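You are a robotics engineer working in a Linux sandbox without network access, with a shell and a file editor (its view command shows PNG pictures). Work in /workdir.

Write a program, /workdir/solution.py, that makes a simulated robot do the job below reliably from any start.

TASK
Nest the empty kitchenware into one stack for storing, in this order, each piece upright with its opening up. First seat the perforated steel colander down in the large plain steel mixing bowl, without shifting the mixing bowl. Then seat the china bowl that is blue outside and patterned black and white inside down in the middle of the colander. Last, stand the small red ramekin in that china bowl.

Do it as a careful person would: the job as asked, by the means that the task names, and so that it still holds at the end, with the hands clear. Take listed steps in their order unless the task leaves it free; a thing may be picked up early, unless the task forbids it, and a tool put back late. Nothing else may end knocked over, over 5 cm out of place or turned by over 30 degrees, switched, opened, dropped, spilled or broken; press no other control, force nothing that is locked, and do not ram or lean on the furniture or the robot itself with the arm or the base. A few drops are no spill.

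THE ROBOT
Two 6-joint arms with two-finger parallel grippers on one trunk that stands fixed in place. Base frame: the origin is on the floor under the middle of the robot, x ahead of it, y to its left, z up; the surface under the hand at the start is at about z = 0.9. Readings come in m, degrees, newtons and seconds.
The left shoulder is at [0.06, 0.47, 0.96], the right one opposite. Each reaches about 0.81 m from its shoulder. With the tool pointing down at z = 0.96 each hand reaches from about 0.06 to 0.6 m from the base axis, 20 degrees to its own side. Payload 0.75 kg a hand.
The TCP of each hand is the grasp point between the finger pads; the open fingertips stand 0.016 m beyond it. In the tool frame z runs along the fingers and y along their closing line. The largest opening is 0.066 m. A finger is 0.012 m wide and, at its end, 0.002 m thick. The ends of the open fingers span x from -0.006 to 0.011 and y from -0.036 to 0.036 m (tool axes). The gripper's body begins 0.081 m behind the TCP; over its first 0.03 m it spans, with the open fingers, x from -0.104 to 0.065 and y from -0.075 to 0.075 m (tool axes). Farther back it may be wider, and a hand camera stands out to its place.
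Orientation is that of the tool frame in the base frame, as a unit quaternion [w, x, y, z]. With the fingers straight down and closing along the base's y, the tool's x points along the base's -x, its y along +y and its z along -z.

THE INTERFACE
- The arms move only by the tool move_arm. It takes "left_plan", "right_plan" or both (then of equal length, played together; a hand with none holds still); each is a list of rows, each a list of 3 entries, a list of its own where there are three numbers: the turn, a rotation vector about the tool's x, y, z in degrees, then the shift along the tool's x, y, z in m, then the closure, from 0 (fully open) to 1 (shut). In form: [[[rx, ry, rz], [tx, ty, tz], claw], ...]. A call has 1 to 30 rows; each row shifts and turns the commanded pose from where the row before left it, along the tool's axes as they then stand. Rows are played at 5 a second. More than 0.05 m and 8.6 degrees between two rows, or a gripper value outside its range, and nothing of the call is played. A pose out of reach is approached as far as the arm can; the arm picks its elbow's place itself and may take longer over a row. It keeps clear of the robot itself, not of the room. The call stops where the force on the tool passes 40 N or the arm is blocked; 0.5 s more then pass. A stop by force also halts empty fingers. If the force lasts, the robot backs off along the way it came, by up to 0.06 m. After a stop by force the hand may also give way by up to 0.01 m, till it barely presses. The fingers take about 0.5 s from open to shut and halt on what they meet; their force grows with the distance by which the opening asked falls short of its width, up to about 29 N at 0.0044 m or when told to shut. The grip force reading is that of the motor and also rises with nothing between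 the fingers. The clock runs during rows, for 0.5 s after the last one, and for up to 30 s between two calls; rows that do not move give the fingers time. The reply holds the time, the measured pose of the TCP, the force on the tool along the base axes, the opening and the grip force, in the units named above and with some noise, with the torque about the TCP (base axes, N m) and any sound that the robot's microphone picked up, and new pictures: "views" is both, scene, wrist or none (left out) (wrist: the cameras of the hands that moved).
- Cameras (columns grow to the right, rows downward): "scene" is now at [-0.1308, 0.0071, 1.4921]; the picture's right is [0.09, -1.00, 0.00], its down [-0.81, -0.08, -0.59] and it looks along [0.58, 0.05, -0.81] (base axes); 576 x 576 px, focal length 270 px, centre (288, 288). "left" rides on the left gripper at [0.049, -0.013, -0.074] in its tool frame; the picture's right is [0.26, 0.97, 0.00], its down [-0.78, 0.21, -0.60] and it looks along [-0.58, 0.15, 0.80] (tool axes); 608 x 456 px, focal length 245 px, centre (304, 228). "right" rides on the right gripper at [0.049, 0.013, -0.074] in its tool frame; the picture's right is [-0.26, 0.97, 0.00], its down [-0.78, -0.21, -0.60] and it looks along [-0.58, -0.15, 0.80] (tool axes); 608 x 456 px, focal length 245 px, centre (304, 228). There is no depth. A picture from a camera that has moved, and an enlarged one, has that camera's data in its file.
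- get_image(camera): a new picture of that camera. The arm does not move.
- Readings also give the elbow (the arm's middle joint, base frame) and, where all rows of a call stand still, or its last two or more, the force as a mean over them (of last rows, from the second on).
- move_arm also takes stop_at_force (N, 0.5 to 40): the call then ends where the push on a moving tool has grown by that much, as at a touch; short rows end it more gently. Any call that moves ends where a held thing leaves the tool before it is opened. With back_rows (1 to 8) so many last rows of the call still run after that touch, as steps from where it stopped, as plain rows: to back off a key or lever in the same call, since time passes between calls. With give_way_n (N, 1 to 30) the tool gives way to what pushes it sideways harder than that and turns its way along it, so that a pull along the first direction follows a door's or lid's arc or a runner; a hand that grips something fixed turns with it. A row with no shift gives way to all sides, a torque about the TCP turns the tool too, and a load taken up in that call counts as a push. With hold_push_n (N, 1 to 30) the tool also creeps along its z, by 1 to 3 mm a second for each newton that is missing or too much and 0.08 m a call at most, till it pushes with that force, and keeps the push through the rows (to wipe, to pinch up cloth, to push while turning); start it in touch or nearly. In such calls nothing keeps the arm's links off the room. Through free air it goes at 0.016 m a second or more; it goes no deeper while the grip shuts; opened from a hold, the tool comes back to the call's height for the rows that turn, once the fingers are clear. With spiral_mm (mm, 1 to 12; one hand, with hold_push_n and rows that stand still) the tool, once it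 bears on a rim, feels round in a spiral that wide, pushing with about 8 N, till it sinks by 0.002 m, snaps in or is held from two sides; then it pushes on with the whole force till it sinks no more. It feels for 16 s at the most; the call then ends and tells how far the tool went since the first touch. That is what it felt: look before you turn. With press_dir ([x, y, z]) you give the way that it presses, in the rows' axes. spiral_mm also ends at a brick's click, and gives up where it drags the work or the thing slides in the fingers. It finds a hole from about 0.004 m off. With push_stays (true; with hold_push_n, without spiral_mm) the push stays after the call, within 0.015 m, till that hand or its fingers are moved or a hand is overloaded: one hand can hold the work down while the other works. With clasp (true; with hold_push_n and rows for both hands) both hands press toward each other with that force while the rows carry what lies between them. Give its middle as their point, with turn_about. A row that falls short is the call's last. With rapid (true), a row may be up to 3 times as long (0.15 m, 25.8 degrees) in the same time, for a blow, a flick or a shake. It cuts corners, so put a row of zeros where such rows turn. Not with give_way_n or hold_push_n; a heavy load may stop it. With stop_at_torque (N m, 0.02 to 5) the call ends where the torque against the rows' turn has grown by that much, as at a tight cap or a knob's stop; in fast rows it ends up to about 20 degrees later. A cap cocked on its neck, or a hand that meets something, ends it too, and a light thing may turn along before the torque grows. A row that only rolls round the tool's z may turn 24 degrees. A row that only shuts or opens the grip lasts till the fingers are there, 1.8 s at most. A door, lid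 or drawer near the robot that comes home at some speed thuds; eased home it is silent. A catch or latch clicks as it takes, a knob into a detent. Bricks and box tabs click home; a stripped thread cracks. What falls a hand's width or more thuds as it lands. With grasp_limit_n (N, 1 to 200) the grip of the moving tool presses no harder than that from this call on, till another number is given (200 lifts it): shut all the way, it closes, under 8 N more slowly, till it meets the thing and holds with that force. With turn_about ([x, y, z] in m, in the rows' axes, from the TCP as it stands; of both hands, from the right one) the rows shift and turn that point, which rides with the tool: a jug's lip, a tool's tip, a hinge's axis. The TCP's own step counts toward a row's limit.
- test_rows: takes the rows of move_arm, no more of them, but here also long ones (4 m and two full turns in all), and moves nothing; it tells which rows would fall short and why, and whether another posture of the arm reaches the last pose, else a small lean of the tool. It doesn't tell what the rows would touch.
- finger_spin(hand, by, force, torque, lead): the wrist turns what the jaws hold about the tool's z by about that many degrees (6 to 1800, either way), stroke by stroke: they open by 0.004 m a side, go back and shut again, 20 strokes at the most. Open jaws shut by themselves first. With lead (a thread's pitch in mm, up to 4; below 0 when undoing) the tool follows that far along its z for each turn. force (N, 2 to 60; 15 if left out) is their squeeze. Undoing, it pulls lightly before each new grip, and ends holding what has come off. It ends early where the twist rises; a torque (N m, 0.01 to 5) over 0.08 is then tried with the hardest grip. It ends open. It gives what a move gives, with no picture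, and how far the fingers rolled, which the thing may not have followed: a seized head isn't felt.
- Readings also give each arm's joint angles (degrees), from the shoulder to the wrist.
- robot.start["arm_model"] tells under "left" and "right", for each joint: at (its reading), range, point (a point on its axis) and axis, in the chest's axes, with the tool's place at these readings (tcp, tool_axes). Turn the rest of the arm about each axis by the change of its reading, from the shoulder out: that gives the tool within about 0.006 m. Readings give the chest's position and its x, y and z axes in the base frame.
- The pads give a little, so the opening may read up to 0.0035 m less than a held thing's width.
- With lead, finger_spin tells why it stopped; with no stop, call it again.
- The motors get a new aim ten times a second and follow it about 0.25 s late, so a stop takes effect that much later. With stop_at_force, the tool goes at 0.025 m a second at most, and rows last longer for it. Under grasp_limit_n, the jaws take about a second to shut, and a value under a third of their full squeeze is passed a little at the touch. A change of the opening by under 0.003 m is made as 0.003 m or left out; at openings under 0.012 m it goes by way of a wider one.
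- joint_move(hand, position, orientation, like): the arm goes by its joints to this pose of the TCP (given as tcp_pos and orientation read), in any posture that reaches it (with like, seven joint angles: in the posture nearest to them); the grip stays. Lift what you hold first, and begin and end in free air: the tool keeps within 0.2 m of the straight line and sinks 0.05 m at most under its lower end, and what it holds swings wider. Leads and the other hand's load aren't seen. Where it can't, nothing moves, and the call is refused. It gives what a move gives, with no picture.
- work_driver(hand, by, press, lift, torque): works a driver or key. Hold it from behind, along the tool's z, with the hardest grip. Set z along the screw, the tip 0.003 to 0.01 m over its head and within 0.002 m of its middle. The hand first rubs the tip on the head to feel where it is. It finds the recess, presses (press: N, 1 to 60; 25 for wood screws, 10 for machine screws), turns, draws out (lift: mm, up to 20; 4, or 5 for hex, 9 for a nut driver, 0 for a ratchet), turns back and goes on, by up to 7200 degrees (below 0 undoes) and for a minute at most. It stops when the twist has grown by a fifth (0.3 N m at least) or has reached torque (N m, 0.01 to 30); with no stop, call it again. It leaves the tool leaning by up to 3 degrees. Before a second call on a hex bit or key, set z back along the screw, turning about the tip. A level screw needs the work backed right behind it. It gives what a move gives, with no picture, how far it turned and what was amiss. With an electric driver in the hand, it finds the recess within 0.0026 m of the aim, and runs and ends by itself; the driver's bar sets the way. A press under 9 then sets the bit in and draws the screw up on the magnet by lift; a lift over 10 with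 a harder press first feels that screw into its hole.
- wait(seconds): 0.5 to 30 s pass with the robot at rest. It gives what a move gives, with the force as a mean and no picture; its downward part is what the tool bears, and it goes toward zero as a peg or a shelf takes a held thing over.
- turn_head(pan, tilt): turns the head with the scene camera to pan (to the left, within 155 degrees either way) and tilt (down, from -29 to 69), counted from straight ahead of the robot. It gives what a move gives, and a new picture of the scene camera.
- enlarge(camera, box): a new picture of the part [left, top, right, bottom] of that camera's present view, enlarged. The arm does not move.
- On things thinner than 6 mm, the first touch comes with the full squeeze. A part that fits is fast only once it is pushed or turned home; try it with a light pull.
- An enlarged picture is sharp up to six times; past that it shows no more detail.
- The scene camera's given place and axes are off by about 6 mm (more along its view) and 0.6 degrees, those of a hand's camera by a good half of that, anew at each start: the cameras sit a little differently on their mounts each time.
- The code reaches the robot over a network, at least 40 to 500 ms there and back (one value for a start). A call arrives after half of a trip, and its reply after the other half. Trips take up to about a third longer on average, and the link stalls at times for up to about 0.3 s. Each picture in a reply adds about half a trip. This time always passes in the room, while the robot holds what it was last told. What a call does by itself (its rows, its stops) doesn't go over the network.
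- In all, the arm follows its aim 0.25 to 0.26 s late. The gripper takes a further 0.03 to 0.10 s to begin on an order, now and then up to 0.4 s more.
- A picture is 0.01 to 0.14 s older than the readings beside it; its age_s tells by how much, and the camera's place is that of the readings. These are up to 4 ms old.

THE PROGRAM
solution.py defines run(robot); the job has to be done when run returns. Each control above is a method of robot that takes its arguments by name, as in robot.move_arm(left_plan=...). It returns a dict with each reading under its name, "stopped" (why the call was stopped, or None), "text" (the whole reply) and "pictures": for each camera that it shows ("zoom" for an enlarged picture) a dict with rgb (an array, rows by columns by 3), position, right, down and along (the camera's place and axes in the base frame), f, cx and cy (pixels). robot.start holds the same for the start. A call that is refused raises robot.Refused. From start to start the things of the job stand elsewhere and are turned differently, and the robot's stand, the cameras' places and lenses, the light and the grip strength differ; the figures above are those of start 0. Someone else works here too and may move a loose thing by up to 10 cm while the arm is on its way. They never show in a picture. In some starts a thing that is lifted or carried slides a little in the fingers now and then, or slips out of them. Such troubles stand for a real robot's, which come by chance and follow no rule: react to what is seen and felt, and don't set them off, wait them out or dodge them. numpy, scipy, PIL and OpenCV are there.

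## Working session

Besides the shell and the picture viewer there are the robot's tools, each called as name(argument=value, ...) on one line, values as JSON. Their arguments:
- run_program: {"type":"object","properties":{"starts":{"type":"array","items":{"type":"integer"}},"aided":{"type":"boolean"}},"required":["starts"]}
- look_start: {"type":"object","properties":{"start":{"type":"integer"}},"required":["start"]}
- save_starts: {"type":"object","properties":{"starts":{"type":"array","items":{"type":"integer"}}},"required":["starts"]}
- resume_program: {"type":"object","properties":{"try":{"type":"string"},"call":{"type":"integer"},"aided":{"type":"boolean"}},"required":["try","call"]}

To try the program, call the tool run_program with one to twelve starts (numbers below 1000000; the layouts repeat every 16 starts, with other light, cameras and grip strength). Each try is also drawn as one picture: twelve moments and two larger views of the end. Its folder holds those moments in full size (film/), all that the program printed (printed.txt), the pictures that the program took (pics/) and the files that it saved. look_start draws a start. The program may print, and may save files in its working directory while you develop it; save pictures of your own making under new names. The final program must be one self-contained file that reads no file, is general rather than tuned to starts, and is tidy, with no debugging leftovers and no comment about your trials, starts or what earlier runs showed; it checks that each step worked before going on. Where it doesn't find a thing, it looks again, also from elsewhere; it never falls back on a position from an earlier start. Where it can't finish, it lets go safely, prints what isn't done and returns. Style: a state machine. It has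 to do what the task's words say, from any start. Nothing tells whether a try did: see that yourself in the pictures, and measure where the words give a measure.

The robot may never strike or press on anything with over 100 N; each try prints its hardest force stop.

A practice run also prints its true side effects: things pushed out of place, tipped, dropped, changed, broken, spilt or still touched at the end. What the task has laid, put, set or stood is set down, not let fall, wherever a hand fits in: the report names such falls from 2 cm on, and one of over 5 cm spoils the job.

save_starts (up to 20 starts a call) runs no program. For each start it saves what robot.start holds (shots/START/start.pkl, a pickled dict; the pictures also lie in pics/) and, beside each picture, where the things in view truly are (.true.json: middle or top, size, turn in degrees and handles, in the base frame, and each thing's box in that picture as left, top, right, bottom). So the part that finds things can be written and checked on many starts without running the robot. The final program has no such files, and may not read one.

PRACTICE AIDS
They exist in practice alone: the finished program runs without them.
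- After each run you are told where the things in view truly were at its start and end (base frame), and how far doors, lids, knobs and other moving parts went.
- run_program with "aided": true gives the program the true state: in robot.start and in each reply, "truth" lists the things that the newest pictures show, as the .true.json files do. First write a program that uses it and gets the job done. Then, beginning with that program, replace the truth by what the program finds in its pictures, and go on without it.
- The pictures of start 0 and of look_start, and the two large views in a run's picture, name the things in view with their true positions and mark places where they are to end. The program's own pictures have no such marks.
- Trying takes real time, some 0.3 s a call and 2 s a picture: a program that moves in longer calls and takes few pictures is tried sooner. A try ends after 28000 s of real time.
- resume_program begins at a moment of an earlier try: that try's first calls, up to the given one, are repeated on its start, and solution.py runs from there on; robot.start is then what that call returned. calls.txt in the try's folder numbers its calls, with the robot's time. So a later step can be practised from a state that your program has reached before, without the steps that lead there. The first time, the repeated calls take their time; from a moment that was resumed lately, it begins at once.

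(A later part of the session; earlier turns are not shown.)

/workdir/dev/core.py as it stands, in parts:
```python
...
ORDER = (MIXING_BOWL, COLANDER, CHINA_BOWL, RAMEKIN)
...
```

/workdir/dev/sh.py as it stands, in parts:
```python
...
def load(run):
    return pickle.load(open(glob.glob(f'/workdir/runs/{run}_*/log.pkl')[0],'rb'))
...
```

```bash
cd /workdir/dev && cat p5_job.py
```

```text
# ---------------------------------------------------------------- the cameras

HEAD_POSES = ((0, 48), (-25, 48), (25, 48))
SCOUTED = ((0.55, 0.3), (0.62, 0.0), (0.35, 0.0))     # places that a hand camera looks at, on its own side

Sighting = namedtuple('Sighting', 'rim handles')


def steel_sighting(view, ware, rim):
    """A sighting of this steel piece, or None if the rim is another's: only the colander has handles."""
    handles, strength = find_handles(view, COLANDER, rim)
    if (strength > 0.38) != bool(ware.handle) or not looks_like_steel(view, ware, rim):
        return None
    return Sighting(rim, handles if ware.handle else None)


class Camera:
    """A camera, with a correction of its given place and axes."""
    doubt = 1.0                 # how far off it is without that, against the scene camera

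    def __init__(self, robot, name, arms):
        self.robot, self.name, self.arms = robot, name, arms
        self.correction = UNMOVED
        self.whole = None

    def view(self, picture):
        """A view in which the arms are left out."""
        view = View(picture)
        for arm in self.arms:
            if arm.hand == self.name:
                for part in arm.parts()[:2]:
                    view.hide(view.cover(part, 0.0015))
        view.move(self.correction)
        for arm in self.arms:
            if arm.hand != self.name:
                for part in arm.parts():
                    if view.depth(part).min() > 0.05:
                        view.hide(view.cover(part, 0.005))
        return view

    def zoom(self, points, margin):
        """An enlarged view of these points and margin (m) round them."""
        size = np.array(self.whole.free.shape[::-1])
        pixels = self.whole.pixel(points)
        low, high = pixels.min(0), pixels.max(0)
        half = (high - low).max() / 2 + margin * self.whole.focal / self.whole.depth(points).mean()
        half = np.clip(half, size.max() / 12, size.min() / 2)
        middle = np.clip((low + high) / 2, half, size - half)
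        corners = [int(round(value)) for value in np.r_[middle - half, middle + half]]
        return self.view(self.robot.enlarge(camera=self.name, box=corners)['pictures']['zoom'])

    def align(self, seen, true):
        """Correct the camera so that a rim that it has seen comes to lie where it truly is."""
        righting = swing(seen.axis, true.axis)
        motion = Pose(true.centre - righting @ seen.centre, righting)
        self.correction = chained(motion, self.correction)
        self.whole.move(motion)

    def levelled(self, rim, z):
        """Where a rim is that is known to be level and at the height z, whatever the camera's own tilt."""
        eye = self.whole.eye
        return Rim(self.whole.at_height(eye + swing(rim.axis, UP) @ (rim.centre - eye), z), UP)

    def examine(self, ware, place, known):
        """What a close look, past the known pieces, shows of this piece standing upright about a place, or None."""
        guess = Rim(place, UP)
        view = self.zoom(rim_points(ware, guess), 0.035)
        for other in known:
            if level_distance(other.rim.centre, view.eye) < level_distance(place, view.eye):
                view = view.past(*other)
        rim = fit_rim([view], ware, guess, 0.016, 2.0 * self.doubt)
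        if not rim or degrees_between(rim.axis, UP) > 7 * self.doubt:
            return None
        if abs((view.eye[2] - place[2]) / (view.eye[2] - rim.centre[2]) - 1) > 0.06 * self.doubt:
            return None
        if not ware.colour:
            return steel_sighting(view, ware, rim)
        return Sighting(rim, None) if colour_match(view, ware, rim.centre[None], rim.axis)[0] > 0.3 else None

    def search(self, ware, z, known):
        """Search the last whole view for a piece with its rim at the height z, apart from the known ones."""
        for place in likely_places(self.whole, ware, z, WORK_AREA, 4):
            if all(level_distance(place, rim.centre) > other.radius for other, rim in known):
                sighting = self.examine(ware, place, known)
                if sighting:
                    return sighting
        return None


class Head(Camera):
    def face(self, pan, tilt):
        self.whole = self.view(self.robot.turn_head(pan=pan, tilt=tilt)['pictures'][self.name])


class HandCamera(Camera):
    """Its correction holds only until its arm moves."""
    doubt = 1.8

    def look(self):
        self.correction = UNMOVED
        self.whole = self.view(self.robot.get_image(camera=self.name)['pictures'][self.name])
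        return self.whole


# ---------------------------------------------------------------- the job

MAX_SETBACKS = 7                # for one piece
ON_COUNTER = (0.008, 0.008, 0.002)      # how far off the place of a standing thing may be, along x, y and z
TOUCHDOWN = 0.005               # a piece this near its seat is let go


class Job:
    """The state machine. Each state is a method that returns the next state; a Setback leads to recover."""

    def __init__(self, robot):
        self.arms = [Arm(robot, hand) for hand in ('left', 'right')]
        self.head = Head(robot, 'scene', self.arms)
        self.hand_cameras = {arm: HandCamera(robot, arm.hand, self.arms) for arm in self.arms}
        self.stack = []             # what is nested so far, from the mixing bowl up
        self.witnesses = []         # the cameras that are lined up on the stack
        self.setbacks = 0
        self.ware = MIXING_BOWL     # the piece whose turn it is
        self.rim = None             # where it was found
        self.arm = None             # the arm that moves it
        self.pinch = None           # the plan for taking it
        self.pickup = None          # the tool's pose when it took the piece
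        self.grip = None            # the tool's true pose in the piece's rim frame
        self.read_grip = None       # the same for the tool's pose as it is read
        self.side = None            # the bearing of the pinch over the stack

    def run(self):
        state = self.survey
        while state and self.setbacks <= MAX_SETBACKS + 3:
            try:
                state = state()
            except Setback as problem:
                print(f'{self.ware.name}: {problem}')
                self.setbacks += 1
                state = self.recover
        left = [ware.name for ware in ORDER[max(1, len(self.stack)):]]
        print(f'Not done: nesting the {", the ".join(left)}.' if left else 'All pieces are nested.')

    @property
    def landmark(self):
        """The piece that has the top rim of the stack."""
        return self.stack[:2][-1]

    @property
    def seat(self):
        return seat_in(self.stack[-1], self.ware)

    # ------------------------------------------------------------ looking

    def look_round(self, ware, z, known):
        """Look from the head for an upright piece with its rim at the height z."""
        for pan, tilt in HEAD_POSES:
            self.head.face(pan, tilt)
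            sighting = self.head.search(ware, z, known)
            if sighting:
                return sighting._replace(rim=Rim(self.head.whole.at_height(sighting.rim.centre, z), UP))
        return None

    def scout(self, ware, z, known):
        """Look for it with the hand cameras; a Setback if they don't see it either."""
        for arm in reversed(self.arms):
            camera = self.hand_cameras[arm]
            for x, y in SCOUTED:
                arm.travel([arm.lookout(np.array([x, arm.sign * y, z]))], 0.04)
                camera.look()
                sighting = camera.search(ware, z, known)
                if sighting:
                    break
            arm.park()
            if sighting:
                return sighting._replace(rim=camera.levelled(sighting.rim, z))
        raise Setback(f'the {ware.name} is not to be seen')

    def find(self, ware, z):
        return (self.look_round(ware, z, []) or self.scout(ware, z, [])).rim

    def look_into_stack(self):
        """The present piece, if it lies in the stack already."""
        self.head.face(*HEAD_POSES[0])
        self.witnesses = [self.head]
        views = self.stack_views(self.seat)
        rim = self.fit_in_stack(views, self.seat, 0.008, 4.0)
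        if rim and np.linalg.norm(rim.centre - self.seat.centre) < 0.06 and rim.centre[2] > self.seat.centre[2] - 0.015:
            return Sighting(rim, None) if self.ware.colour else steel_sighting(views[0], self.ware, rim)
        return None

    def landmark_from_head(self):
        ware, rim = self.landmark
        self.head.face(*HEAD_POSES[0])
        return fit_rim([self.head.zoom(rim_points(ware, rim), 0.03)], ware, rim, ON_COUNTER, 1.0)

    def shift_stack(self, rim):
        """Take note of where the landmark now is."""
        shift = (rim.centre - self.landmark.rim.centre) * [1, 1, 0]
        self.stack = [Standing(ware, Rim(old.centre + shift, old.axis)) for ware, old in self.stack]

    def stack_views(self, rim):
        """Close views of the stack and of the present piece about this pose."""
        points = np.concatenate([rim_points(*self.landmark), rim_points(self.ware, rim)])
        return [camera.zoom(points, 0.025) for camera in self.witnesses]

    def fit_in_stack(self, views, guess, shift, tilt):
        """The present piece, over or in the stack; searched for more widely if it isn't near the guess."""
        views = [view.into(*self.landmark) for view in views]
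        return (fit_rim(views, self.ware, guess, shift, tilt, least=0.15)
                or fit_rim(views, self.ware, guess, 0.025, 14.0))

    def fit_landmark(self, views, rim, guess, tilt):
        """The landmark, as it shows past the present piece."""
        views = [view.past(self.ware, rim) for view in views]
        return fit_rim(views, self.landmark.ware, guess, ON_COUNTER, tilt, least=0.15)

    def is_seated(self, rim):
        """Whether the present piece is upright and down in the middle; judged more mildly after repeated tries."""
        tilt, miss = (9, 0.015) if self.setbacks < 3 else (15, 0.025)
        off = foot_of(self.ware, rim) - foot_of(self.ware, self.seat)
        return degrees_between(rim.axis, UP) < tilt and np.linalg.norm(off) < miss

    # ------------------------------------------------------------ holding

    def grip_on(self, rim):
        pose = self.arm.pose
        return chained(inverse(rim_frame(rim, pose.p - rim.centre)), pose)

    def held_frame(self, grip):
        return chained(self.arm.pose, inverse(grip))

    def check_hold(self):
        if not self.arm.holding:
            raise Setback('it is not in the fingers')

    def feel(self):
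        """Measure with the hand camera how the piece sits in the fingers; it mostly pivots about the pinch."""
        self.check_hold()
        view, frame = self.hand_cameras[self.arm].look(), self.held_frame(self.pinch.grip)
        pivot = frame.p + self.ware.radius * frame.R[:, 0]
        for shift, tilt in ((0.003, 6.0), (0.008, 14.0)):
            rim = fit_rim([view], self.ware, rim_of(frame), shift, tilt, least=0.1, pivot=pivot)
            if rim:
                change = chained(inverse(self.grip), self.grip_on(rim))
                self.grip, self.read_grip = chained(self.grip, change), chained(self.read_grip, change)
                return

    def seating(self, side=None):
        return plan_seating(self.arm, self.ware, self.pinch.body, self.grip, self.read_grip, self.stack, side)

    def raise_piece(self):
        self.arm.travel(rise_over(self.arm, self.ware, self.read_grip, self.stack), 0.014)

    def swing_to(self, place, side):
        self.arm.travel(swing_over(self.arm, self.ware, self.read_grip, place, side, top_of(self.stack)), 0.022)

    def put_back(self):
        """Set the held piece down where it was taken."""
        home = chained(self.pickup, inverse(self.pinch.grip))
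        self.raise_piece()
        self.swing_to(home.p, bearing(home.R[:, 0]))
        self.feel()
        with suppress(Setback):
            for height, step in ((0.025, 0.014), (0.0, 0.004)):
                frame = Pose(home.p + height * UP, home.R)
                self.arm.steer([carrying(self.arm, self.ware, self.grip, frame, 0)], step)

    def let_go(self):
        """Open the fingers a little, draw them off the rim and take the hand away."""
        arm = self.arm
        if arm.opening == 0:
            arm.set_gap(self.ware.release_gap)
        rise = top_of(self.stack) + 0.1 - arm.pose.p[2]
        if rise > 0:
            steps = ((0.014, 0.006, 0), (0.04, 0.006, 0), (0.04, max(0.02, rise - 0.04), EASE))
            poses = []
            for back, up, ease in steps:
                pose = Pose(backed(arm.pose, back).p + up * UP, arm.pose.R)
                poses.append(arm.leant(pose, backed(pose, -TIP).p, ease))
            arm.steer(poses[:2], 0.008)
            arm.travel(poses[2:], 0.02)
        arm.park()

    def park(self):
        for arm in self.arms:
            arm.park()

    # ------------------------------------------------------------ states

    def survey(self):
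        """Find the mixing bowl, and level the scene camera on it."""
        self.park()
        z = COUNTER_Z + MIXING_BOWL.height
        guess = self.find(MIXING_BOWL, z)
        seen = fit_rim([self.head.zoom(rim_points(MIXING_BOWL, guess), 0.03)], MIXING_BOWL, guess, 0.016, 2.0)
        if not seen:
            raise Setback('it does not show from the head')
        self.stack = [Standing(MIXING_BOWL, self.head.levelled(seen, z))]
        self.head.align(seen, self.landmark.rim)
        return self.next_piece

    def next_piece(self):
        self.park()
        if len(self.stack) == len(ORDER):
            return None
        if self.ware is not ORDER[len(self.stack)]:
            self.ware, self.setbacks = ORDER[len(self.stack)], 0
        return self.locate

    def locate(self):
        """Find the piece, and choose the hand and the pinch for it."""
        ware, z = self.ware, COUNTER_Z + self.ware.height
        self.rim, handles = (self.look_round(ware, z, self.stack) or self.look_into_stack()
                             or self.scout(ware, z, self.stack))
        if self.is_seated(self.rim):
            return self.inspect
        pinches = [plan_pinch(arm, ware, self.rim, handles, self.stack) for arm in self.arms]
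        if not any(pinches):
            raise Setback('no hand reaches it')
        self.pinch = min(filter(None, pinches), key=lambda pinch: pinch.cost)
        self.arm = self.pinch.arm
        return self.sight_stack

    def sight_stack(self):
        """Line up the scene camera and the camera of the free hand on the stack."""
        seen = self.landmark_from_head()
        if not seen:
            print('The stack is not where it was.')
            self.shift_stack(self.find(self.landmark.ware, self.landmark.rim.centre[2]))
            seen = self.landmark_from_head()
        if seen:
            self.shift_stack(seen)
        self.witnesses = [self.head]
        ware, rim = self.landmark
        free_arm, = (arm for arm in self.arms if arm is not self.arm)
        free_arm.travel([free_arm.lookout(rim.centre)], 0.04)
        camera = self.hand_cameras[free_arm]
        seen = fit_rim([camera.look()], ware, rim, 0.025, 3.0)
        seen = seen and fit_rim([camera.zoom(rim_points(ware, seen), 0.03)], ware, seen, 0.008, 2.0)
        if seen:
            camera.align(seen, rim)
            self.witnesses.append(camera)
        return self.approach

    def pinch_pose(self, rim):
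        return chained(rim_frame(rim, self.pinch.outward), self.pinch.astride)

    def approach(self):
        arm = self.arm
        hover = backed(self.pinch_pose(self.rim), self.ware.pinch_depth + HOVER)
        above = hover.p + max(0.03, top_of(self.stack) + 0.1 - hover.p[2]) * UP
        arm.opening = self.pinch.gap
        arm.travel([arm.leant(Pose(above, hover.R), above), hover])
        return self.close_in

    def close_in(self):
        """Find the rim with the hand camera and put the fingers astride it."""
        arm, ware = self.arm, self.ware
        rim = fit_rim([self.hand_cameras[arm].look()], ware, self.rim, 0.014, 3.5)
        if not rim or np.linalg.norm(rim.centre - self.rim.centre) > 0.035:
            raise Setback('it is not where it was')
        goal = self.pinch_pose(rim)
        arm.steer([backed(goal, ware.pinch_depth + 0.015), backed(goal, 0.008)], 0.012)
        arm.steer([goal], 0.006)
        if np.linalg.norm(arm.pose.p - goal.p) > 0.012:
            raise Setback('the fingers did not get round its rim')
        self.grip = self.pinch.grip
        self.read_grip = Pose(self.grip.p + (rim.centre - self.rim.centre) * UP, self.grip.R)
        return self.grasp

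    def grasp(self):
        self.pickup = self.arm.pose
        self.arm.set_gap(0.0)
        self.check_hold()
        return self.lift

    def lift(self):
        self.raise_piece()
        self.feel()
        if backed(self.grip, -TIP).p[2] > -0.4 * self.ware.pinch_depth:
            raise Setback('it has slid in the fingers')
        return self.carry

    def carry(self):
        self.side = self.seating().side
        self.swing_to(self.seat.centre, self.side)
        self.feel()
        return self.lower

    def lower(self):
        """Lower the piece in ever shorter steps, measuring it and the stack after each, until it is down."""
        arm, ware = self.arm, self.ware
        error = None                # the tool's true pose, in the frame of the one that is read
        landings = 0
        for _ in range(14):
            self.check_hold()
            guess = rim_of(self.held_frame(self.read_grip))
            views = self.stack_views(guess)
            rim = self.fit_in_stack(views, guess, 0.006 if error else 0.014, 3.0)
            if error and not (rim and np.linalg.norm(rim.centre - guess.centre) < 0.012 + 0.2 * ware.radius):
                rim = guess         # the hand hides it, so the arm's readings must do
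            if not rim:
                raise Setback('it does not show over the stack')
            self.read_grip = self.grip_on(rim)
            error = error or chained(inverse(self.read_grip), self.grip)
            self.grip = chained(self.read_grip, error)
            seen = self.fit_landmark(views, rim, self.landmark.rim, 0.5)
            if not seen and foot_of(ware, rim)[2] > top_of(self.stack) and self.setbacks < 3:
                raise Setback('the stack does not show under it')
            nudged = seen and level_distance(seen.centre, self.landmark.rim.centre) > 0.002
            if nudged:
                self.shift_stack(seen)
            seating = self.seating(self.side)
            height = foot_of(ware, rim)[2] - foot_of(ware, rim_of(seating.frame))[2]
            if height < (0.009 if nudged else TOUCHDOWN) or landings == 3:
                break
            landings += height < 0.011
            left = 0.43 * height if height >= 0.011 else 0.002
            aim = Pose(seating.frame.p + left * UP, seating.frame.R)
            arm.steer([carrying(arm, ware, self.read_grip, aim, min(EASE, left / 4))], np.clip(height / 8, 0.004, 0.014))
        if height + seating.rise > 0.04:
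            raise Setback('it does not go down into the stack')
        return self.release

    def release(self):
        self.let_go()
        return self.inspect

    def inspect(self):
        """Check that the piece is seated, and see how the stack has settled under it."""
        views = self.stack_views(self.seat)
        rim = self.fit_in_stack(views, self.seat, 0.008, 4.0)
        if not rim:
            raise Setback('it does not show in the stack')
        before = self.landmark.rim
        under = Rim(np.r_[rim.centre[:2], before.centre[2]], before.axis)
        seen = self.fit_landmark(views, rim, before, 2.0) or self.fit_landmark(views, rim, under, 2.0)
        if seen:
            if level_distance(seen.centre, before.centre) > 0.015:
                print('The mixing bowl has shifted.')
            self.shift_stack(seen)
            if self.landmark.ware is COLANDER:
                self.stack[1] = Standing(COLANDER, seen)
        if not self.is_seated(rim):
            raise Setback('it sits crooked in the stack')
        self.stack.append(Standing(self.ware, rim))
        return self.next_piece

    def recover(self):
        """Empty the hand and take it away; then begin anew with the piece, or give up."""
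        if self.arm:
            if self.arm.holding:
                self.put_back()
            self.let_go()
        if self.setbacks > MAX_SETBACKS:
            self.park()
            return None
        return self.next_piece if self.stack else self.survey


def run(robot):
    Job(robot).run()
```

```bash
cd /workdir/dev && cat dev_tail.py; cat summ.py; cat t8.py
```

```text
# ======== development wrapper (not part of the final program) ========
import pickle as _pk, time as _time, traceback as _tb, sys as _sys
np.set_printoptions(precision=1, suppress=True, linewidth=200)
_NAMES = {'mixing bowl': 'steel mixing bowl', 'colander': 'colander', 'china bowl': 'serving bowl', 'ramekin': 'ramekin'}
_S = dict(truth={}, log=[], fits=[], clock=0, n=0, job=None, pic=None, score=0, mix=None)

class _Spy:
    def __init__(s, robot):
        s._r = robot; s.start = robot.start; s.Refused = robot.Refused
        s._note('start', {}, robot.start)
    def _note(s, name, kw, r):
        if r.get('pictures'):
            _S['pic'] = _S['n']
            _S['truth'].update({t['name']: dict(t, n=_S['n']) for t in r.get('truth') or []})
        _S['clock'] = r.get('clock', _S['clock'])
        d = {k: v for k, v in r.items() if k != 'pictures'}
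        d.update(call=name, kw=kw, n=_S['n'], cams={c: {k: v for k, v in p.items() if k != 'rgb'} for c, p in (r.get('pictures') or {}).items()})
        _S['log'].append(d)
    def __getattr__(s, name):
        def f(**kw):
            r = getattr(s._r, name)(**kw)
            _S['n'] += 1
            s._note(name, kw, r)
            if name == 'move_arm':
                h = 'left' if 'left_plan' in kw else 'right'
                arm = [a for a in _S['job'].arms if a.hand == h][0]
                snd = [l for l in r['text'].split('\n') if 'sound' in l.lower() or 'thud' in l.lower()]
                print(f"   #{_S['n']} {h[0]} t={r['clock']} p={np.array(r[h+'_tcp_pos'])*1000} lag={(np.array(r[h+'_tcp_pos'])-arm.aim.p)*1000} F={np.linalg.norm(r[h+'_force']):.0f} gap={r[h+'_finger_gap']*1000:.1f} over={arm.overreach(arm.aim)*1000:.0f}", r['stopped'] or '', *snd)
            return r
        return f

def _true(ware):
    return _S['truth'].get(_NAMES[ware.name])

_view = Camera.view
def _v(self, picture):
    v = _view(self, picture); v.n = _S['pic']; v.cam = self.name
    return v
Camera.view = _v
_judged = judged
def judged(ware, rim, score):
    _S['score'] = score; _S['rim'] = rim
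    return _judged(ware, rim, score)
_fit_rim = fit_rim
def fit_rim(views, ware, guess, shift, tilt, **kw):
    f = _fit_rim(views, ware, guess, shift, tilt, **kw)
    t = _true(ware); rim = _S['rim']
    mid = rim.centre - ware.height / 2 * rim.axis
    err = f"err={(mid - t['centre']) * 1000} true={np.array(t['centre'])*1000} tilt {t['tilt']}{'' if t['n'] >= views[0].n else ' OLD'}" if t else f'at {mid*1000}'
    print(f"   #{views[0].n} fit {ware.name[:3]} {''.join(v.cam[0] for v in views)} s={_S['score']:.2f}{'' if f else ' FAIL'} move={(rim.centre - guess.centre) * 1000} axis={np.degrees(rim.axis[:2])} {err}")
    _S['fits'].append(dict(n=views[0].n, ware=ware.name, guess=tuple(guess), shift=shift, tilt=tilt, kw=kw, rim=tuple(rim), ok=bool(f), support=_S['score'], truth=t, state=_S.get('state'),
        views=[dict(n=v.n, cam=v.cam, eye=v.eye, axes=v.axes, free=np.packbits(v.free > .5)) for v in views]))
    return f

def _wrap(name, fmt):
    g = globals()[name]
    def w(*a, **k):
        r = g(*a, **k)
        s = fmt(r, *a)
        if s: print('     ', name, s)
        return r
    globals()[name] = w
def _g(g): return f"[r {g.p[0]*1000:.0f} d {-(g.p+TIP*g.R[:,2])[2]*1000:.0f} {np.degrees(np.arcsin(-g.R[:2,2])).round()}]"
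_wrap('find_handles', lambda r, *a: f'{np.degrees(r[0]):.0f} {r[1]:.2f}')
_wrap('looks_like_steel', lambda r, *a: '' if r else 'NO')
_wrap('colour_match', lambda r, *a: f'{r[0]:.2f}' if len(r) == 1 else '')
_wrap('plan_pinch', lambda r, *a: f'{r.arm.hand} {np.degrees(bearing(r.outward)):.0f} {_g(r.astride)} gap {r.gap} cost {r.cost*1000:.1f}' if r else '')
def _seat(r, arm, ware, body, grip, rg, stack, side=None):
    if grip is rg: return
    seat = foot_of(ware, seat_in(stack[-1], ware)); goal = foot_of(ware, rim_of(r.frame))
    now = foot_of(ware, rim_of(chained(arm.pose, inverse(rg))))
    return f'side {np.degrees(wrapped(r.side - bearing(arm.shoulder - seat))):.0f} tip {np.degrees(np.arcsin(r.frame.R[2,0])):.0f} foot {(goal - seat)*1000} now {(now - goal)*1000} grip {_g(grip)} read {_g(rg)}'
_wrap('plan_seating', _seat)

def _state(name):
    g = getattr(Job, name)
    def w(self, *a, **k):
        print(f'== {name} {self.ware.name} t={_S["clock"]}'); _S['state'] = name
        return g(self, *a, **k)
    setattr(Job, name, w)
for _n in 'survey locate sight_stack approach close_in grasp lift carry lower stand_off release inspect give_up recover put_back finish'.split():
    if hasattr(Job, _n): _state(_n)

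def run(robot):
    spy = _Spy(robot)
    out = _sys.stdout
    with open('dev.txt', 'w') as fh:
        _sys.stdout = fh
        try:
            _S['job'] = Job(spy)
            _S['job'].run()
            for w in ORDER:
                t = _true(w)
                if t: print(' END', w.name, t['centre'], 'tilt', t['tilt'], t['foot_top_z'])
        except Exception:
            print(_tb.format_exc()); print(_tb.format_exc()[-600:], file=out)
        finally:
            _sys.stdout = out
            _pk.dump(dict(log=_S['log'], fits=_S['fits']), open('log.pkl', 'wb'))
    print(''.join(l for l in open('dev.txt') if l[0] not in ' =')[-900:])
"""summ.py RUN...: one line for each aided try"""
import sys, glob, pickle, re, numpy as np
N=['steel mixing bowl','colander','serving bowl','ramekin']
for a in sys.argv[1:]:
    for d in sorted(glob.glob(f'/workdir/runs/{int(a):03d}_start*'),key=lambda s:int(s.split('start')[1])):
        st=int(d.split('start')[1])
        try: L=pickle.load(open(d+'/log.pkl','rb'))['log']
        except Exception as e: print(st,'no log'); continue
        T={}; hist=[]; F=0; drops=[]; rel=None; shifts=[]; m0=None
        for x in L:
            if x['cams']:
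                for t in x.get('truth') or []: T[t['name']]=t
            if m0 is None and N[0] in T: m0=np.array(T[N[0]]['centre'])
            if x['call']=='move_arm':
                h='left' if 'left_plan' in x['kw'] else 'right'; F=max(F,np.linalg.norm(x[h+'_force']))
            hist.append({k:(np.array(v['centre']),v['tilt']) for k,v in T.items() if k in N})
        txt=open(d+'/dev.txt').read().split('\n'); n=0; out=[]; pend=None
        for l in txt:
            m=re.match(r'   #(\d+)',l)
            if m:
                n=int(m.group(1))
                if pend and pend[2] and 'fit' in l:
                    k=pend[0]; a_,b_=hist[pend[1]][k],hist[n][k]
                    out.append(f"{k[:3]} drop {(a_[0][2]-b_[0][2])*1000:.0f} t{a_[1]}>{b_[1]} m{np.linalg.norm((hist[n][N[0]][0]-m0)[:2])*1000:.0f}"); pend=None
            if l.startswith('== release'):
                pend=[{'col':N[1],'chi':N[2],'ram':N[3]}[l.split()[2][:3]],n,False]
            if l.startswith('== inspect') and pend: pend[2]=True
        e=hist[-1]
        off=' '.join(f"{np.linalg.norm((e[N[k]][0]-e[N[k-1]][0])[:2])*1000:.0f}/{e[N[k]][0][2]*1000:.0f}/{e[N[k]][1]}" for k in(1,2,3))
        clock=[x['clock'] for x in L if 'clock' in x][-1]
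        print(f"{st}({st%16}) t={clock:.0f} F={F:.0f} | {' | '.join(out)} || {off}")
        for l in txt:
            if l and l[0] not in ' =' and l!='All pieces are nested.': print('      ',l[:200])
from tools import *
import time, types
from core import *
W={'colander':COLANDER,'steel mixing bowl':MIXING_BOWL,'serving bowl':CHINA_BOWL,'ramekin':RAMEKIN}
np.set_printoptions(precision=1)
print(len(hand_points(.014)))
for i in range(16):
    s=pickle.load(open(f'/workdir/shots/{i}/start.pkl','rb'))
    T={W[t['name']]:t for t in json.load(open(f'/workdir/shots/{i}/pics/000_scene.true.json'))['things'] if t['name'] in W}
    rob=types.SimpleNamespace(start=s); arms=[Arm(rob,h) for h in('left','right')]
    rim={w:Rim(np.array(T[w]['centre'])+[0,0,w.height/2],UP) for w in ORDER}
    stack=[Standing(MIXING_BOWL,rim[MIXING_BOWL])]; out=[]; t0=time.time()
    for k in (1,2,3):
        w=ORDER[k]; others=[Standing(o,rim[o]) for o in ORDER[k+1:]]
        ps=[p for p in (plan_pinch(a,w,rim[w],np.radians(T[w]['yaw']) if k==1 else None,stack) for a in arms) if p]
        p=min(ps,key=lambda p:p.cost); g=p.grip; arm=p.arm
        st=plan_seating(arm,w,p.body,g,g,stack); st=plan_seating(arm,w,p.body,g,g,stack,st.side)
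        seat=seat_in(stack[-1],w); d=foot_of(w,rim_of(st.frame))-foot_of(w,seat)
        fr=chained(passing_over(arm,w,g,seat.centre,st.side,top_of(stack)),inverse(g))
        arm.pose=chained(rim_frame(rim[w],p.outward),p.astride); f0=chained(rise_over(arm,w,g,stack)[-1],inverse(g))
        out.append(f"{arm.hand[0]} off {np.degrees(wrapped(bearing(p.outward)-bearing(arm.shoulder-rim[w].centre))):3.0f} lean {np.degrees(np.arcsin(-p.astride.R[0,2])):2.0f} skew {np.degrees(np.arcsin(-p.grip.R[1,2])):3.0f} side {np.degrees(wrapped(st.side-bearing(arm.shoulder-seat.centre))):3.0f} tip {np.degrees(np.arcsin(st.frame.R[2,0])):2.0f} dr {d@heading(st.side)*1000:2.0f} dz {d[2]*1000:2.0f} top {degrees_between(f0.R[:,2],UP):2.0f}/{degrees_between(fr.R[:,2],UP):2.0f}")
        stack.append(Standing(w,seat))
    print(f'{i:2d}',' | '.join(out),round(time.time()-t0,1))
    if 0:
        for a in arms: l=a.lookout(stack[1].rim.centre); print('    ',a.hand,l.p*1000,a.wrist(l)*1000,round(a.overreach(l),3),l.R[:,2],l.R[:,0])
```

```bash
cd /workdir/dev && mkdir -p old4 && cp p*.py dev_tail.py old4/ && cat tools.py | head -40 && python3 t8.py; cat slips.py | head -40; python3 slips.py 9
```

```text
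import pickle, json, numpy as np, cv2
from scipy.spatial.transform import Rotation as Rot
from PIL import Image
import sys; sys.path.insert(0,'/workdir/dev')
from mont import mont
np.set_printoptions(precision=4, suppress=True, linewidth=160)
def proj(pic,P):
    d=np.asarray(P)-pic['position']; z=d@pic['along']
    return np.stack([pic['cx']+pic['f']*(d@pic['right'])/z, pic['cy']+pic['f']*(d@pic['down'])/z],-1)
def ray(pic,uv):
    uv=np.asarray(uv,float)
    return pic['along']+((uv[...,0:1]-pic['cx'])*pic['right']+(uv[...,1:2]-pic['cy'])*pic['down'])/pic['f']
def onplane(pic,uv,z):
    r=ray(pic,uv); return pic['position']+r*((z-pic['position'][2])/r[...,2:3])
def rect(pic,c,half,res):
    n=int(2*half/res); a=(np.arange(n)-n/2+.5)*res
    X,Y=np.meshgrid(-a,-a,indexing='ij')
    uv=proj(pic,np.stack([c[0]+X,c[1]+Y,np.full_like(X,c[2])],-1)).astype(np.float32)-0.5
    return cv2.remap(pic['rgb'],uv[...,0],uv[...,1],cv2.INTER_LINEAR)
def circ(c,r,n=180):
    t=np.linspace(0,2*np.pi,n,endpoint=False)
    return np.asarray(c)+r*np.stack([np.cos(t),np.sin(t),0*t],-1)
def draw(im,uv,col,s=1):
    for p in uv:
        if np.isfinite(p).all() and abs(p).max()<1e4: cv2.circle(im,(int((p[0]*s-.5)*16),int((p[1]*s-.5)*16)),8,col,-1,cv2.LINE_AA,4)
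def moved(pic,x):
    R=Rot.from_rotvec(x[3:6]).as_matrix(); p=dict(pic)
    p['position']=pic['position']+x[:3]
    for k in('right','down','along'): p[k]=R@pic[k]
    return p
1629
 0 l off   0 lean 14 skew  -0 side   0 tip  5 dr  0 dz  9 top  0/ 0 | r off   0 lean 16 skew  -0 side   0 tip  8 dr  0 dz  7 top  0/ 8 | r off -10 lean  4 skew  18 side -40 tip -2 dr  0 dz  1 top  1/19 2.8
 1 l off   0 lean 14 skew  -0 side   0 tip  5 dr  0 dz  9 top  0/11 | r off -25 lean 16 skew  -0 side   0 tip  8 dr  0 dz  7 top  0/ 0 | r off   0 lean  4 skew  -0 side   0 tip  0 dr  0 dz  0 top  1/ 0 2.8
 2 l off   0 lean 14 skew  -0 side   0 tip  5 dr  0 dz  9 top  0/ 3 | r off   0 lean 15 skew  18 side -30 tip  9 dr  0 dz 13 top  0/10 | r off -25 lean 29 skew  18 side -40 tip -6 dr  0 dz 11 top 18/26 2.9
 3 l off   0 lean 14 skew  -0 side   0 tip  5 dr  0 dz  9 top  0/15 | r off -15 lean 16 skew  -0 side   0 tip  8 dr  0 dz  7 top  0/ 0 | r off   0 lean  4 skew  -0 side   0 tip  0 dr  0 dz  0 top  1/ 0 2.9
 4 l off -15 lean 14 skew  -0 side   0 tip  5 dr  0 dz  9 top  0/ 0 | r off   0 lean 16 skew  -0 side   0 tip  8 dr  0 dz  7 top  0/ 7 | r off -40 lean  4 skew  18 side -40 tip -2 dr  0 dz  1 top  1/18 3.1
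 5 l off   0 lean 14 skew  -0 side   0 tip  5 dr  0 dz  9 top  0/ 4 | r off   0 lean 16 skew  -0 side   0 tip  8 dr  0 dz  7 top  0/ 0 | r off   0 lean  4 skew  -0 side   0 tip  0 dr  0 dz  0 top  1/18 3.0
 6 l off   0 lean 12 skew -27 side  30 tip  5 dr  0 dz  9 top  0/12 | r off   0 lean 16 skew  -0 side   0 tip  8 dr  0 dz  7 top  0/ 0 | r off -10 lean 13 skew   9 side   0 tip  0 dr  0 dz  0 top  1/ 0 2.9
 7 l off   0 lean 12 skew -27 side  30 tip  5 dr  0 dz  9 top  0/15 | r off   0 lean 16 skew  -0 side   0 tip  8 dr  0 dz  7 top  0/ 0 | r off   0 lean 10 skew  -0 side   0 tip  0 dr  0 dz  0 top 25/ 0 2.9
 8 l off   0 lean 14 skew  -0 side   0 tip  5 dr  0 dz  9 top  0/11 | r off   0 lean 16 skew  -0 side   0 tip  8 dr  0 dz  7 top  0/ 0 | r off -15 lean 10 skew   9 side   0 tip  0 dr  0 dz  0 top  1/ 9 2.9
 9 l off   0 lean 14 skew  -0 side   0 tip  5 dr  0 dz  9 top  0/ 4 | r off -20 lean 16 skew  -0 side   0 tip  8 dr  0 dz  7 top  0/ 0 | r off   0 lean 19 skew  -0 side   0 tip  0 dr  0 dz  0 top  9/18 2.9
10 l off   0 lean 14 skew  -0 side   0 tip  5 dr  0 dz  9 top  0/13 | r off -25 lean 16 skew  -0 side   0 tip  8 dr  0 dz  7 top  0/ 0 | r off -15 lean 13 skew   9 side   0 tip  0 dr  0 dz  0 top  1/ 0 2.9
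11 l off   0 lean 14 skew  -0 side   0 tip  5 dr  0 dz  9 top  0/ 4 | r off   0 lean 16 skew  -0 side   0 tip  8 dr  0 dz  7 top  0/ 0 | r off -15 lean  4 skew   9 side -10 tip  0 dr  0 dz  0 top  1/16 3.0
12 l off   0 lean 14 skew  -0 side   0 tip  5 dr  0 dz  9 top  0/ 9 | r off   0 lean 16 skew  -0 side   0 tip  8 dr  0 dz  7 top  0/ 6 | r off -25 lean 15 skew  18 side -40 tip -2 dr  0 dz  1 top  4/17 3.0
13 l off   0 lean 14 skew  -0 side   0 tip  5 dr  0 dz  9 top  0/ 4 | r off   0 lean 16 skew  -0 side   0 tip  8 dr  0 dz  7 top  0/ 0 | r off   0 lean  4 skew  -0 side   0 tip  0 dr  0 dz  0 top  1/18 3.0
14 l off   0 lean 14 skew  -0 side   0 tip  5 dr  0 dz  9 top  0/14 | r off   0 lean 16 skew   9 side -20 tip  8 dr  0 dz  7 top  0/11 | r off -40 lean  7 skew  18 side -40 tip -4 dr -2 dz  4 top  1/24 3.0
15 l off   0 lean 14 skew  -0 side   0 tip  5 dr  0 dz  9 top  0/11 | r off -30 lean 16 skew  -0 side   0 tip  8 dr  0 dz  7 top  0/ 0 | r off   0 lean  4 skew  -0 side   0 tip  0 dr  0 dz  0 top  0/ 9 2.9
import sys,glob,re
for a in sys.argv[1:]:
  for d in sorted(glob.glob(f'/workdir/runs/{int(a):03d}_start*'),key=lambda s:int(s.split('start')[1])):
    T=open(d+'/dev.txt').read().split('\n')
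    for i,l in enumerate(T):
        if l[:1] not in ' =' and ('left the tool' in l or 'not in the fingers' in l):
            b=[x for x in T[:i] if ' fit ' in x and x.split()[2]==l[:3]][-1]; p=[x for x in T[:i] if 'plan_pinch '+('left' if l[:3]=='col' else 'right') in x][-1]
            mv=[x for x in T[:i] if re.match(r'   #\d+ [lr] t=',x)]; st=[x for x in T[:i] if x.startswith('==')][-1]
            n=[x for x in T[i:] if ' fit ' in x and x.split()[2]==l[:3]]
            print(d.split('/')[-1],st[3:],'|',b.split('true=')[1],'->',n[0].split('true=')[1] if n else '','| pinch',p.split()[2],'|',re.search(r'p=\[.*?\]',mv[-1]).group(0), re.search(r'row \d+',l).group(0) if 'row' in l else '')
009_start17 lift colander t=21.0 | [410. 230. 962.] tilt 0 -> [149. 237. 919.] tilt 53 | pinch 144 | p=[ 316.1  305.7 1165.5] row 13
009_start17 grasp colander t=159.2 | [149. 235. 919.] tilt 53 -> [149. 235. 919.] tilt 53 | pinch 174 | p=[ 492.9  664.6 1013. ] 
009_start17 grasp colander t=188.5 | [149. 235. 919.] tilt 53 -> [149. 235. 919.] tilt 53 | pinch 174 | p=[ 492.   664.3 1011. ] 
009_start21 lift ramekin t=114.8 | [ 603. -296.  923.] tilt 0 -> [ 523. -306.  923.] tilt 0 | pinch -162 | p=[ 537.7 -321.  1051.5] row 11
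009_start29 lift china bowl t=69.1 | [ 379. -328.  937.] tilt 0 -> [ 257. -372.  937.] tilt 0 | pinch -156 | p=[ 299.8 -371.6 1122.6] row 13
009_start29 lift ramekin t=156.8 | [ 568. -256.  923.] tilt 0 -> [ 552. -265.  923.] tilt 0 | pinch -157 | p=[ 532.5 -275.9 1023.5] row 8
009_start34 put_back china bowl t=88.3 | [449.  50. 971.] tilt 1 -> [449.  50. 971.] tilt 1 | pinch -148 | p=[ 374.3   14.8 1133.9] row 1
009_start54 grasp china bowl t=71.3 | [ 368. -430.  937.] tilt 0 -> [ 393. -381.  937.] tilt 0 | pinch -172 | p=[ 275.1 -450.2  955.1] 
```

```bash
cd /workdir/dev && python3 - <<'E'
import json
for i in range(16):
    T=json.load(open(f'/workdir/shots/{i}/pics/000_scene.true.json'))['things']
    d={t['name']:t for t in T}
    print(i,' '.join(f"{k[:5]}({d[k]['centre'][0]:.2f},{d[k]['centre'][1]:.2f})" for k in ['steel mixing bowl','colander','serving bowl','ramekin']), d['colander']['yaw'], [ (t['name'][:10],round(t['centre'][0],2),round(t['centre'][1],2)) for t in T if t['name'] not in ['steel mixing bowl','colander','serving bowl','ramekin']][:7])
E
```

```text
0 steel(0.40,0.05) colan(0.41,0.33) servi(0.40,-0.25) ramek(0.61,-0.24) -90.0 [('pork rind', 0.56, -0.42), ('pork rind', 0.58, -0.43), ('hot plate ', 0.57, 0.54), ('pork rind', 0.58, -0.43), ('pork rind', 0.6, -0.48), ('pork rind', 0.59, -0.47), ('pork rind', 0.59, -0.38)]
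1 steel(0.33,-0.09) colan(0.41,0.23) servi(0.34,-0.44) ramek(0.56,-0.31) -90.0 [('hot plate ', 0.57, 0.44), ('tea towel', 0.36, 0.76), ('left table', 0.45, 0.54), ('pork rind', 0.56, -0.53), ('saucepan', 0.66, 0.55), ('pork rind', 0.61, -0.47), ('pork rind', 0.58, -0.53)]
2 steel(0.45,0.05) colan(0.46,0.33) servi(0.37,-0.27) ramek(0.71,-0.17) -90.0 [('pork rind', 0.6, -0.42), ('pork rind', 0.63, -0.43), ('hot plate ', 0.62, 0.54), ('pork rind', 0.63, -0.43), ('pork rind', 0.65, -0.48), ('pork rind', 0.64, -0.38), ('pork rind', 0.65, -0.39)]
3 steel(0.39,-0.09) colan(0.41,0.23) servi(0.34,-0.35) ramek(0.61,-0.34) -90.0 [('hot plate ', 0.57, 0.44), ('tea towel', 0.36, 0.76), ('left table', 0.45, 0.54), ('saucepan', 0.66, 0.55), ('pork rind', 0.61, -0.47), ('pork rind', 0.58, -0.53)]
4 steel(0.37,0.06) colan(0.42,0.35) servi(0.34,-0.23) ramek(0.58,-0.13) 7.0 [('pork rind', 0.56, -0.38), ('pork rind', 0.58, -0.38), ('pork rind', 0.6, -0.43), ('pork rind', 0.58, -0.39), ('hot plate ', 0.57, 0.59), ('pork rind', 0.59, -0.42), ('pork rind', 0.61, -0.41)]
5 steel(0.40,0.00) colan(0.41,0.28) servi(0.33,-0.28) ramek(0.60,-0.30) -90.0 [('pork rind', 0.56, -0.47), ('pork rind', 0.58, -0.48), ('hot plate ', 0.57, 0.49), ('pork rind', 0.58, -0.48), ('pork rind', 0.59, -0.43), ('pork rind', 0.59, -0.52), ('pork rind', 0.6, -0.53)]
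6 steel(0.40,-0.10) colan(0.41,0.18) servi(0.37,-0.43) ramek(0.67,-0.31) -90.0 [('hot plate ', 0.57, 0.39), ('tea towel', 0.36, 0.71), ('left table', 0.45, 0.49), ('saucepan', 0.66, 0.5), ('blender pu', 0.6, -0.13), ('blender li', 0.69, -0.1), ('clear fill', 0.69, -0.1)]
7 steel(0.40,-0.12) colan(0.46,0.23) servi(0.36,-0.42) ramek(0.63,-0.26) -90.0 [('hot plate ', 0.62, 0.44), ('tea towel', 0.41, 0.76), ('left table', 0.5, 0.54)]
8 steel(0.40,-0.05) colan(0.41,0.23) servi(0.39,-0.37) ramek(0.64,-0.27) -90.0 [('hot plate ', 0.57, 0.44), ('tea towel', 0.36, 0.76), ('left table', 0.45, 0.54), ('saucepan', 0.66, 0.55)]
9 steel(0.40,0.00) colan(0.41,0.28) servi(0.33,-0.35) ramek(0.65,-0.20) -90.0 [('pork rind', 0.56, -0.47), ('pork rind', 0.58, -0.48), ('hot plate ', 0.57, 0.49), ('pork rind', 0.57, -0.46), ('pork rind', 0.58, -0.48), ('pork rind', 0.59, -0.43), ('pork rind', 0.59, -0.52)]
10 steel(0.38,-0.08) colan(0.41,0.23) servi(0.33,-0.38) ramek(0.64,-0.23) -90.0 [('hot plate ', 0.57, 0.44), ('tea towel', 0.36, 0.76), ('left table', 0.45, 0.54), ('saucepan', 0.66, 0.55), ('blender pu', 0.6, -0.08)]
11 steel(0.40,0.00) colan(0.41,0.28) servi(0.36,-0.33) ramek(0.61,-0.27) -90.0 [('hot plate ', 0.57, 0.49), ('tea towel', 0.36, 0.81), ('left table', 0.45, 0.59), ('saucepan', 0.66, 0.6)]
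12 steel(0.45,0.00) colan(0.46,0.28) servi(0.45,-0.29) ramek(0.70,-0.28) -90.0 [('hot plate ', 0.62, 0.49), ('tea towel', 0.41, 0.81)]
13 steel(0.40,0.00) colan(0.41,0.28) servi(0.38,-0.33) ramek(0.57,-0.26) -90.0 [('pork rind', 0.56, -0.47), ('pork rind', 0.58, -0.48), ('hot plate ', 0.57, 0.49), ('pork rind', 0.58, -0.48), ('pork rind', 0.59, -0.43), ('pork rind', 0.59, -0.52), ('pork rind', 0.6, -0.53)]
14 steel(0.50,0.00) colan(0.51,0.28) servi(0.44,-0.28) ramek(0.65,-0.23) -90.0 [('hot plate ', 0.67, 0.49), ('pork rind', 0.68, -0.48), ('pork rind', 0.68, -0.48)]
15 steel(0.40,-0.05) colan(0.41,0.23) servi(0.30,-0.35) ramek(0.53,-0.31) -90.0 [('hot plate ', 0.57, 0.44), ('tea towel', 0.36, 0.76), ('left table', 0.45, 0.54), ('saucepan', 0.66, 0.55), ('blender li', 0.69, -0.05), ('clear fill', 0.69, -0.05), ('blender ja', 0.69, -0.06)]
```

```bash
cd /workdir/dev && cat t21.py; echo ------; cat t22.py; echo -----; python3 - <<'E'
import glob,pickle,numpy as np,collections
from core import *
W={w.name:w for w in ORDER}
S=collections.defaultdict(list); Fa=collections.defaultdict(list)
for d in sorted(glob.glob('/workdir/runs/00[6-9]_start*')):
    try: F=pickle.load(open(d+'/log.pkl','rb'))['fits']
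    except Exception: continue
    for f in F:
        t=f['truth']
        if not t: continue
        w=W[f['ware']]; mid=f['rim'][0]-w.height/2*f['rim'][1]
        e=np.linalg.norm(mid-t['centre'])
        (S if e<0.03 else Fa)[(f.get('state'),f['ware'],len(f['views']))].append(f['support'])
for k in sorted(S,key=str):
    v=np.sort(S[k]); print(k,len(v),v[:4].round(2),'med',np.median(v).round(2),'| false',np.sort(Fa[k])[::-1][:5].round(2))
E
```

```text
from fv import *
from collections import defaultdict
np.set_printoptions(precision=2,suppress=True,linewidth=220)
S=defaultdict(list)
for d in sorted(glob.glob('/workdir/runs/00[789]_start*')):
    r=f"{int(d.split('/')[-1][:3])}_{d.split('start')[1]}"; log=getlog(r)
    for f in log['fits']:
        if not f['truth'] or (r[0]=='7' and f['ware']=='ramekin'): continue
        w=WN[f['ware']]; rim=Rim(*f['rim']); good=np.linalg.norm(rim.centre-w.height/2*rim.axis-f['truth']['centre'])<.045
        S[(f['state'],w.name[:3],f['views'][0]['cam'][0]=='s','true' if good else 'FALSE')].append(f['support'])
for k in sorted(S):
    v=np.sort(S[k]); print(k,len(v),v[:4] if k[3]=='true' else v[::-1][:6],round(np.median(v),2))
------
from fv import *
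from multiprocessing import Pool
np.set_printoptions(precision=1,suppress=True,linewidth=220)
def one(d):
    r=f"{int(d.split('/')[-1][:3])}_{d.split('start')[1]}"; log=getlog(r); out=[]; F=log['fits']; done=set()
    for i,f in enumerate(F):
        if f['state']=='sight_stack' and f['views'][0]['cam']=='scene' and f['ok']:
            nxt=[g for g in F[i:] if g['state']=='close_in']
            if not nxt or nxt[0]['ware'] in done: continue
            w=WN[nxt[0]['ware']]; done.add(w.name); lm=Standing(WN[f['ware']],Rim(*f['rim'])); st=lm
            if w is RAMEKIN: st=Standing(CHINA_BOWL,seat_in(lm,CHINA_BOWL))
            seat=seat_in(st,w)
            cases=[('absent',view_of(r,log,f))]+[('there',view_of(r,log,g)) for g in F if g['state']=='inspect' and g['ware']==w.name][:1]
            for name,v in cases:
                v=v.into(*lm); res=[]
                for sh,ti,le in((.008,4,.15),(.025,14,.3)):
                    box={}; core.judged=lambda ware,rim,score:(box.update(s=score),rim)[1]
                    rim=core.fit_rim([v],w,seat,sh,ti,least=le)
                    gate=np.linalg.norm(rim.centre-seat.centre)<.06 and rim.centre[2]>seat.centre[2]-.015
                    x=colour_match(v,w,rim.centre[None],rim.axis)[0] if w.colour else find_handles(v,w,rim)[1]
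                    res.append((box['s'],gate,x))
                out.append((w.name,name,res))
    return out
if __name__=='__main__':
    R=sum(Pool(4).map(one,sorted(glob.glob('/workdir/runs/00[89]_start*'))),[])
    for w in ORDER[1:]:
        for name in('absent','there'):
            for k in (0,1):
                print(w.name,name,k,' '.join(f"{x[2][k][0]:.2f}{'' if x[2][k][1] else 'x'}/{x[2][k][2]:.1f}" for x in R if x[0]==w.name and x[1]==name))
-----
('carry', 'china bowl', 1) 34 [0.37 0.41 0.46 0.56] med 0.76 | false [0.67]
('carry', 'colander', 1) 34 [0.37 0.41 0.43 0.45] med 0.59 | false []
('carry', 'ramekin', 1) 38 [0.45 0.54 0.55 0.74] med 0.93 | false []
('close_in', 'china bowl', 1) 36 [0.65 0.68 0.79 0.81] med 0.98 | false [0.46 0.33]
('close_in', 'colander', 1) 36 [0.54 0.57 0.61 0.61] med 0.72 | false [0.42 0.42 0.34 0.33 0.32]
('close_in', 'ramekin', 1) 40 [0.76 0.8  0.84 0.85] med 0.97 | false []
('grasp', 'china bowl', 1) 3 [0.74 0.94 0.97] med 0.94 | false []
('grasp', 'colander', 1) 3 [0.55 0.62 0.63] med 0.62 | false []
('grasp', 'ramekin', 1) 3 [0.91 0.94 0.95] med 0.94 | false []
('inspect', 'china bowl', 1) 1 [1.] med 1.0 | false []
('inspect', 'china bowl', 2) 32 [0.8  0.82 0.83 0.86] med 0.96 | false []
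('inspect', 'colander', 1) 1 [0.76] med 0.76 | false []
('inspect', 'colander', 2) 92 [0.62 0.62 0.65 0.67] med 0.76 | false []
('inspect', 'mixing bowl', 2) 31 [0.15 0.49 0.49 0.52] med 0.57 | false []
('inspect', 'ramekin', 2) 32 [0.66 0.66 0.82 0.85] med 0.92 | false []
('lift', 'china bowl', 1) 34 [0.41 0.52 0.54 0.61] med 0.75 | false []
('lift', 'colander', 1) 34 [0.4  0.43 0.49 0.49] med 0.68 | false []
('lift', 'ramekin', 1) 33 [0.61 0.62 0.7  0.8 ] med 0.89 | false []
('locate', 'china bowl', 1) 39 [0.89 0.93 0.93 0.94] med 0.99 | false [0.94 0.91 0.89 0.89 0.88]
('locate', 'colander', 1) 39 [0.56 0.59 0.6  0.6 ] med 0.68 | false [0.61 0.59 0.56 0.52 0.49]
('locate', 'ramekin', 1) 40 [0.79 0.85 0.86 0.88] med 0.94 | false [0.49 0.34]
('lower', 'china bowl', 2) 161 [0.58 0.6  0.61 0.61] med 0.86 | false [0.49 0.35 0.3 ]
('lower', 'colander', 2) 527 [0.42 0.57 0.57 0.57] med 0.74 | false []
('lower', 'mixing bowl', 2) 170 [0.46 0.46 0.47 0.48] med 0.58 | false []
('lower', 'ramekin', 2) 200 [0.36 0.36 0.39 0.4 ] med 0.84 | false [0.72 0.68 0.66 0.64 0.62]
('recover', 'ramekin', 1) 5 [0.8  0.92 0.93 0.93] med 0.93 | false []
('sight_stack', 'colander', 1) 192 [0.57 0.59 0.6  0.61] med 0.78 | false [0.91 0.91 0.87 0.87 0.87]
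('sight_stack', 'mixing bowl', 1) 111 [0.45 0.61 0.62 0.62] med 0.72 | false [0.84 0.83 0.83 0.83 0.82]
('survey', 'mixing bowl', 1) 71 [0.6  0.61 0.63 0.63] med 0.72 | false [0.78 0.4  0.37]
```

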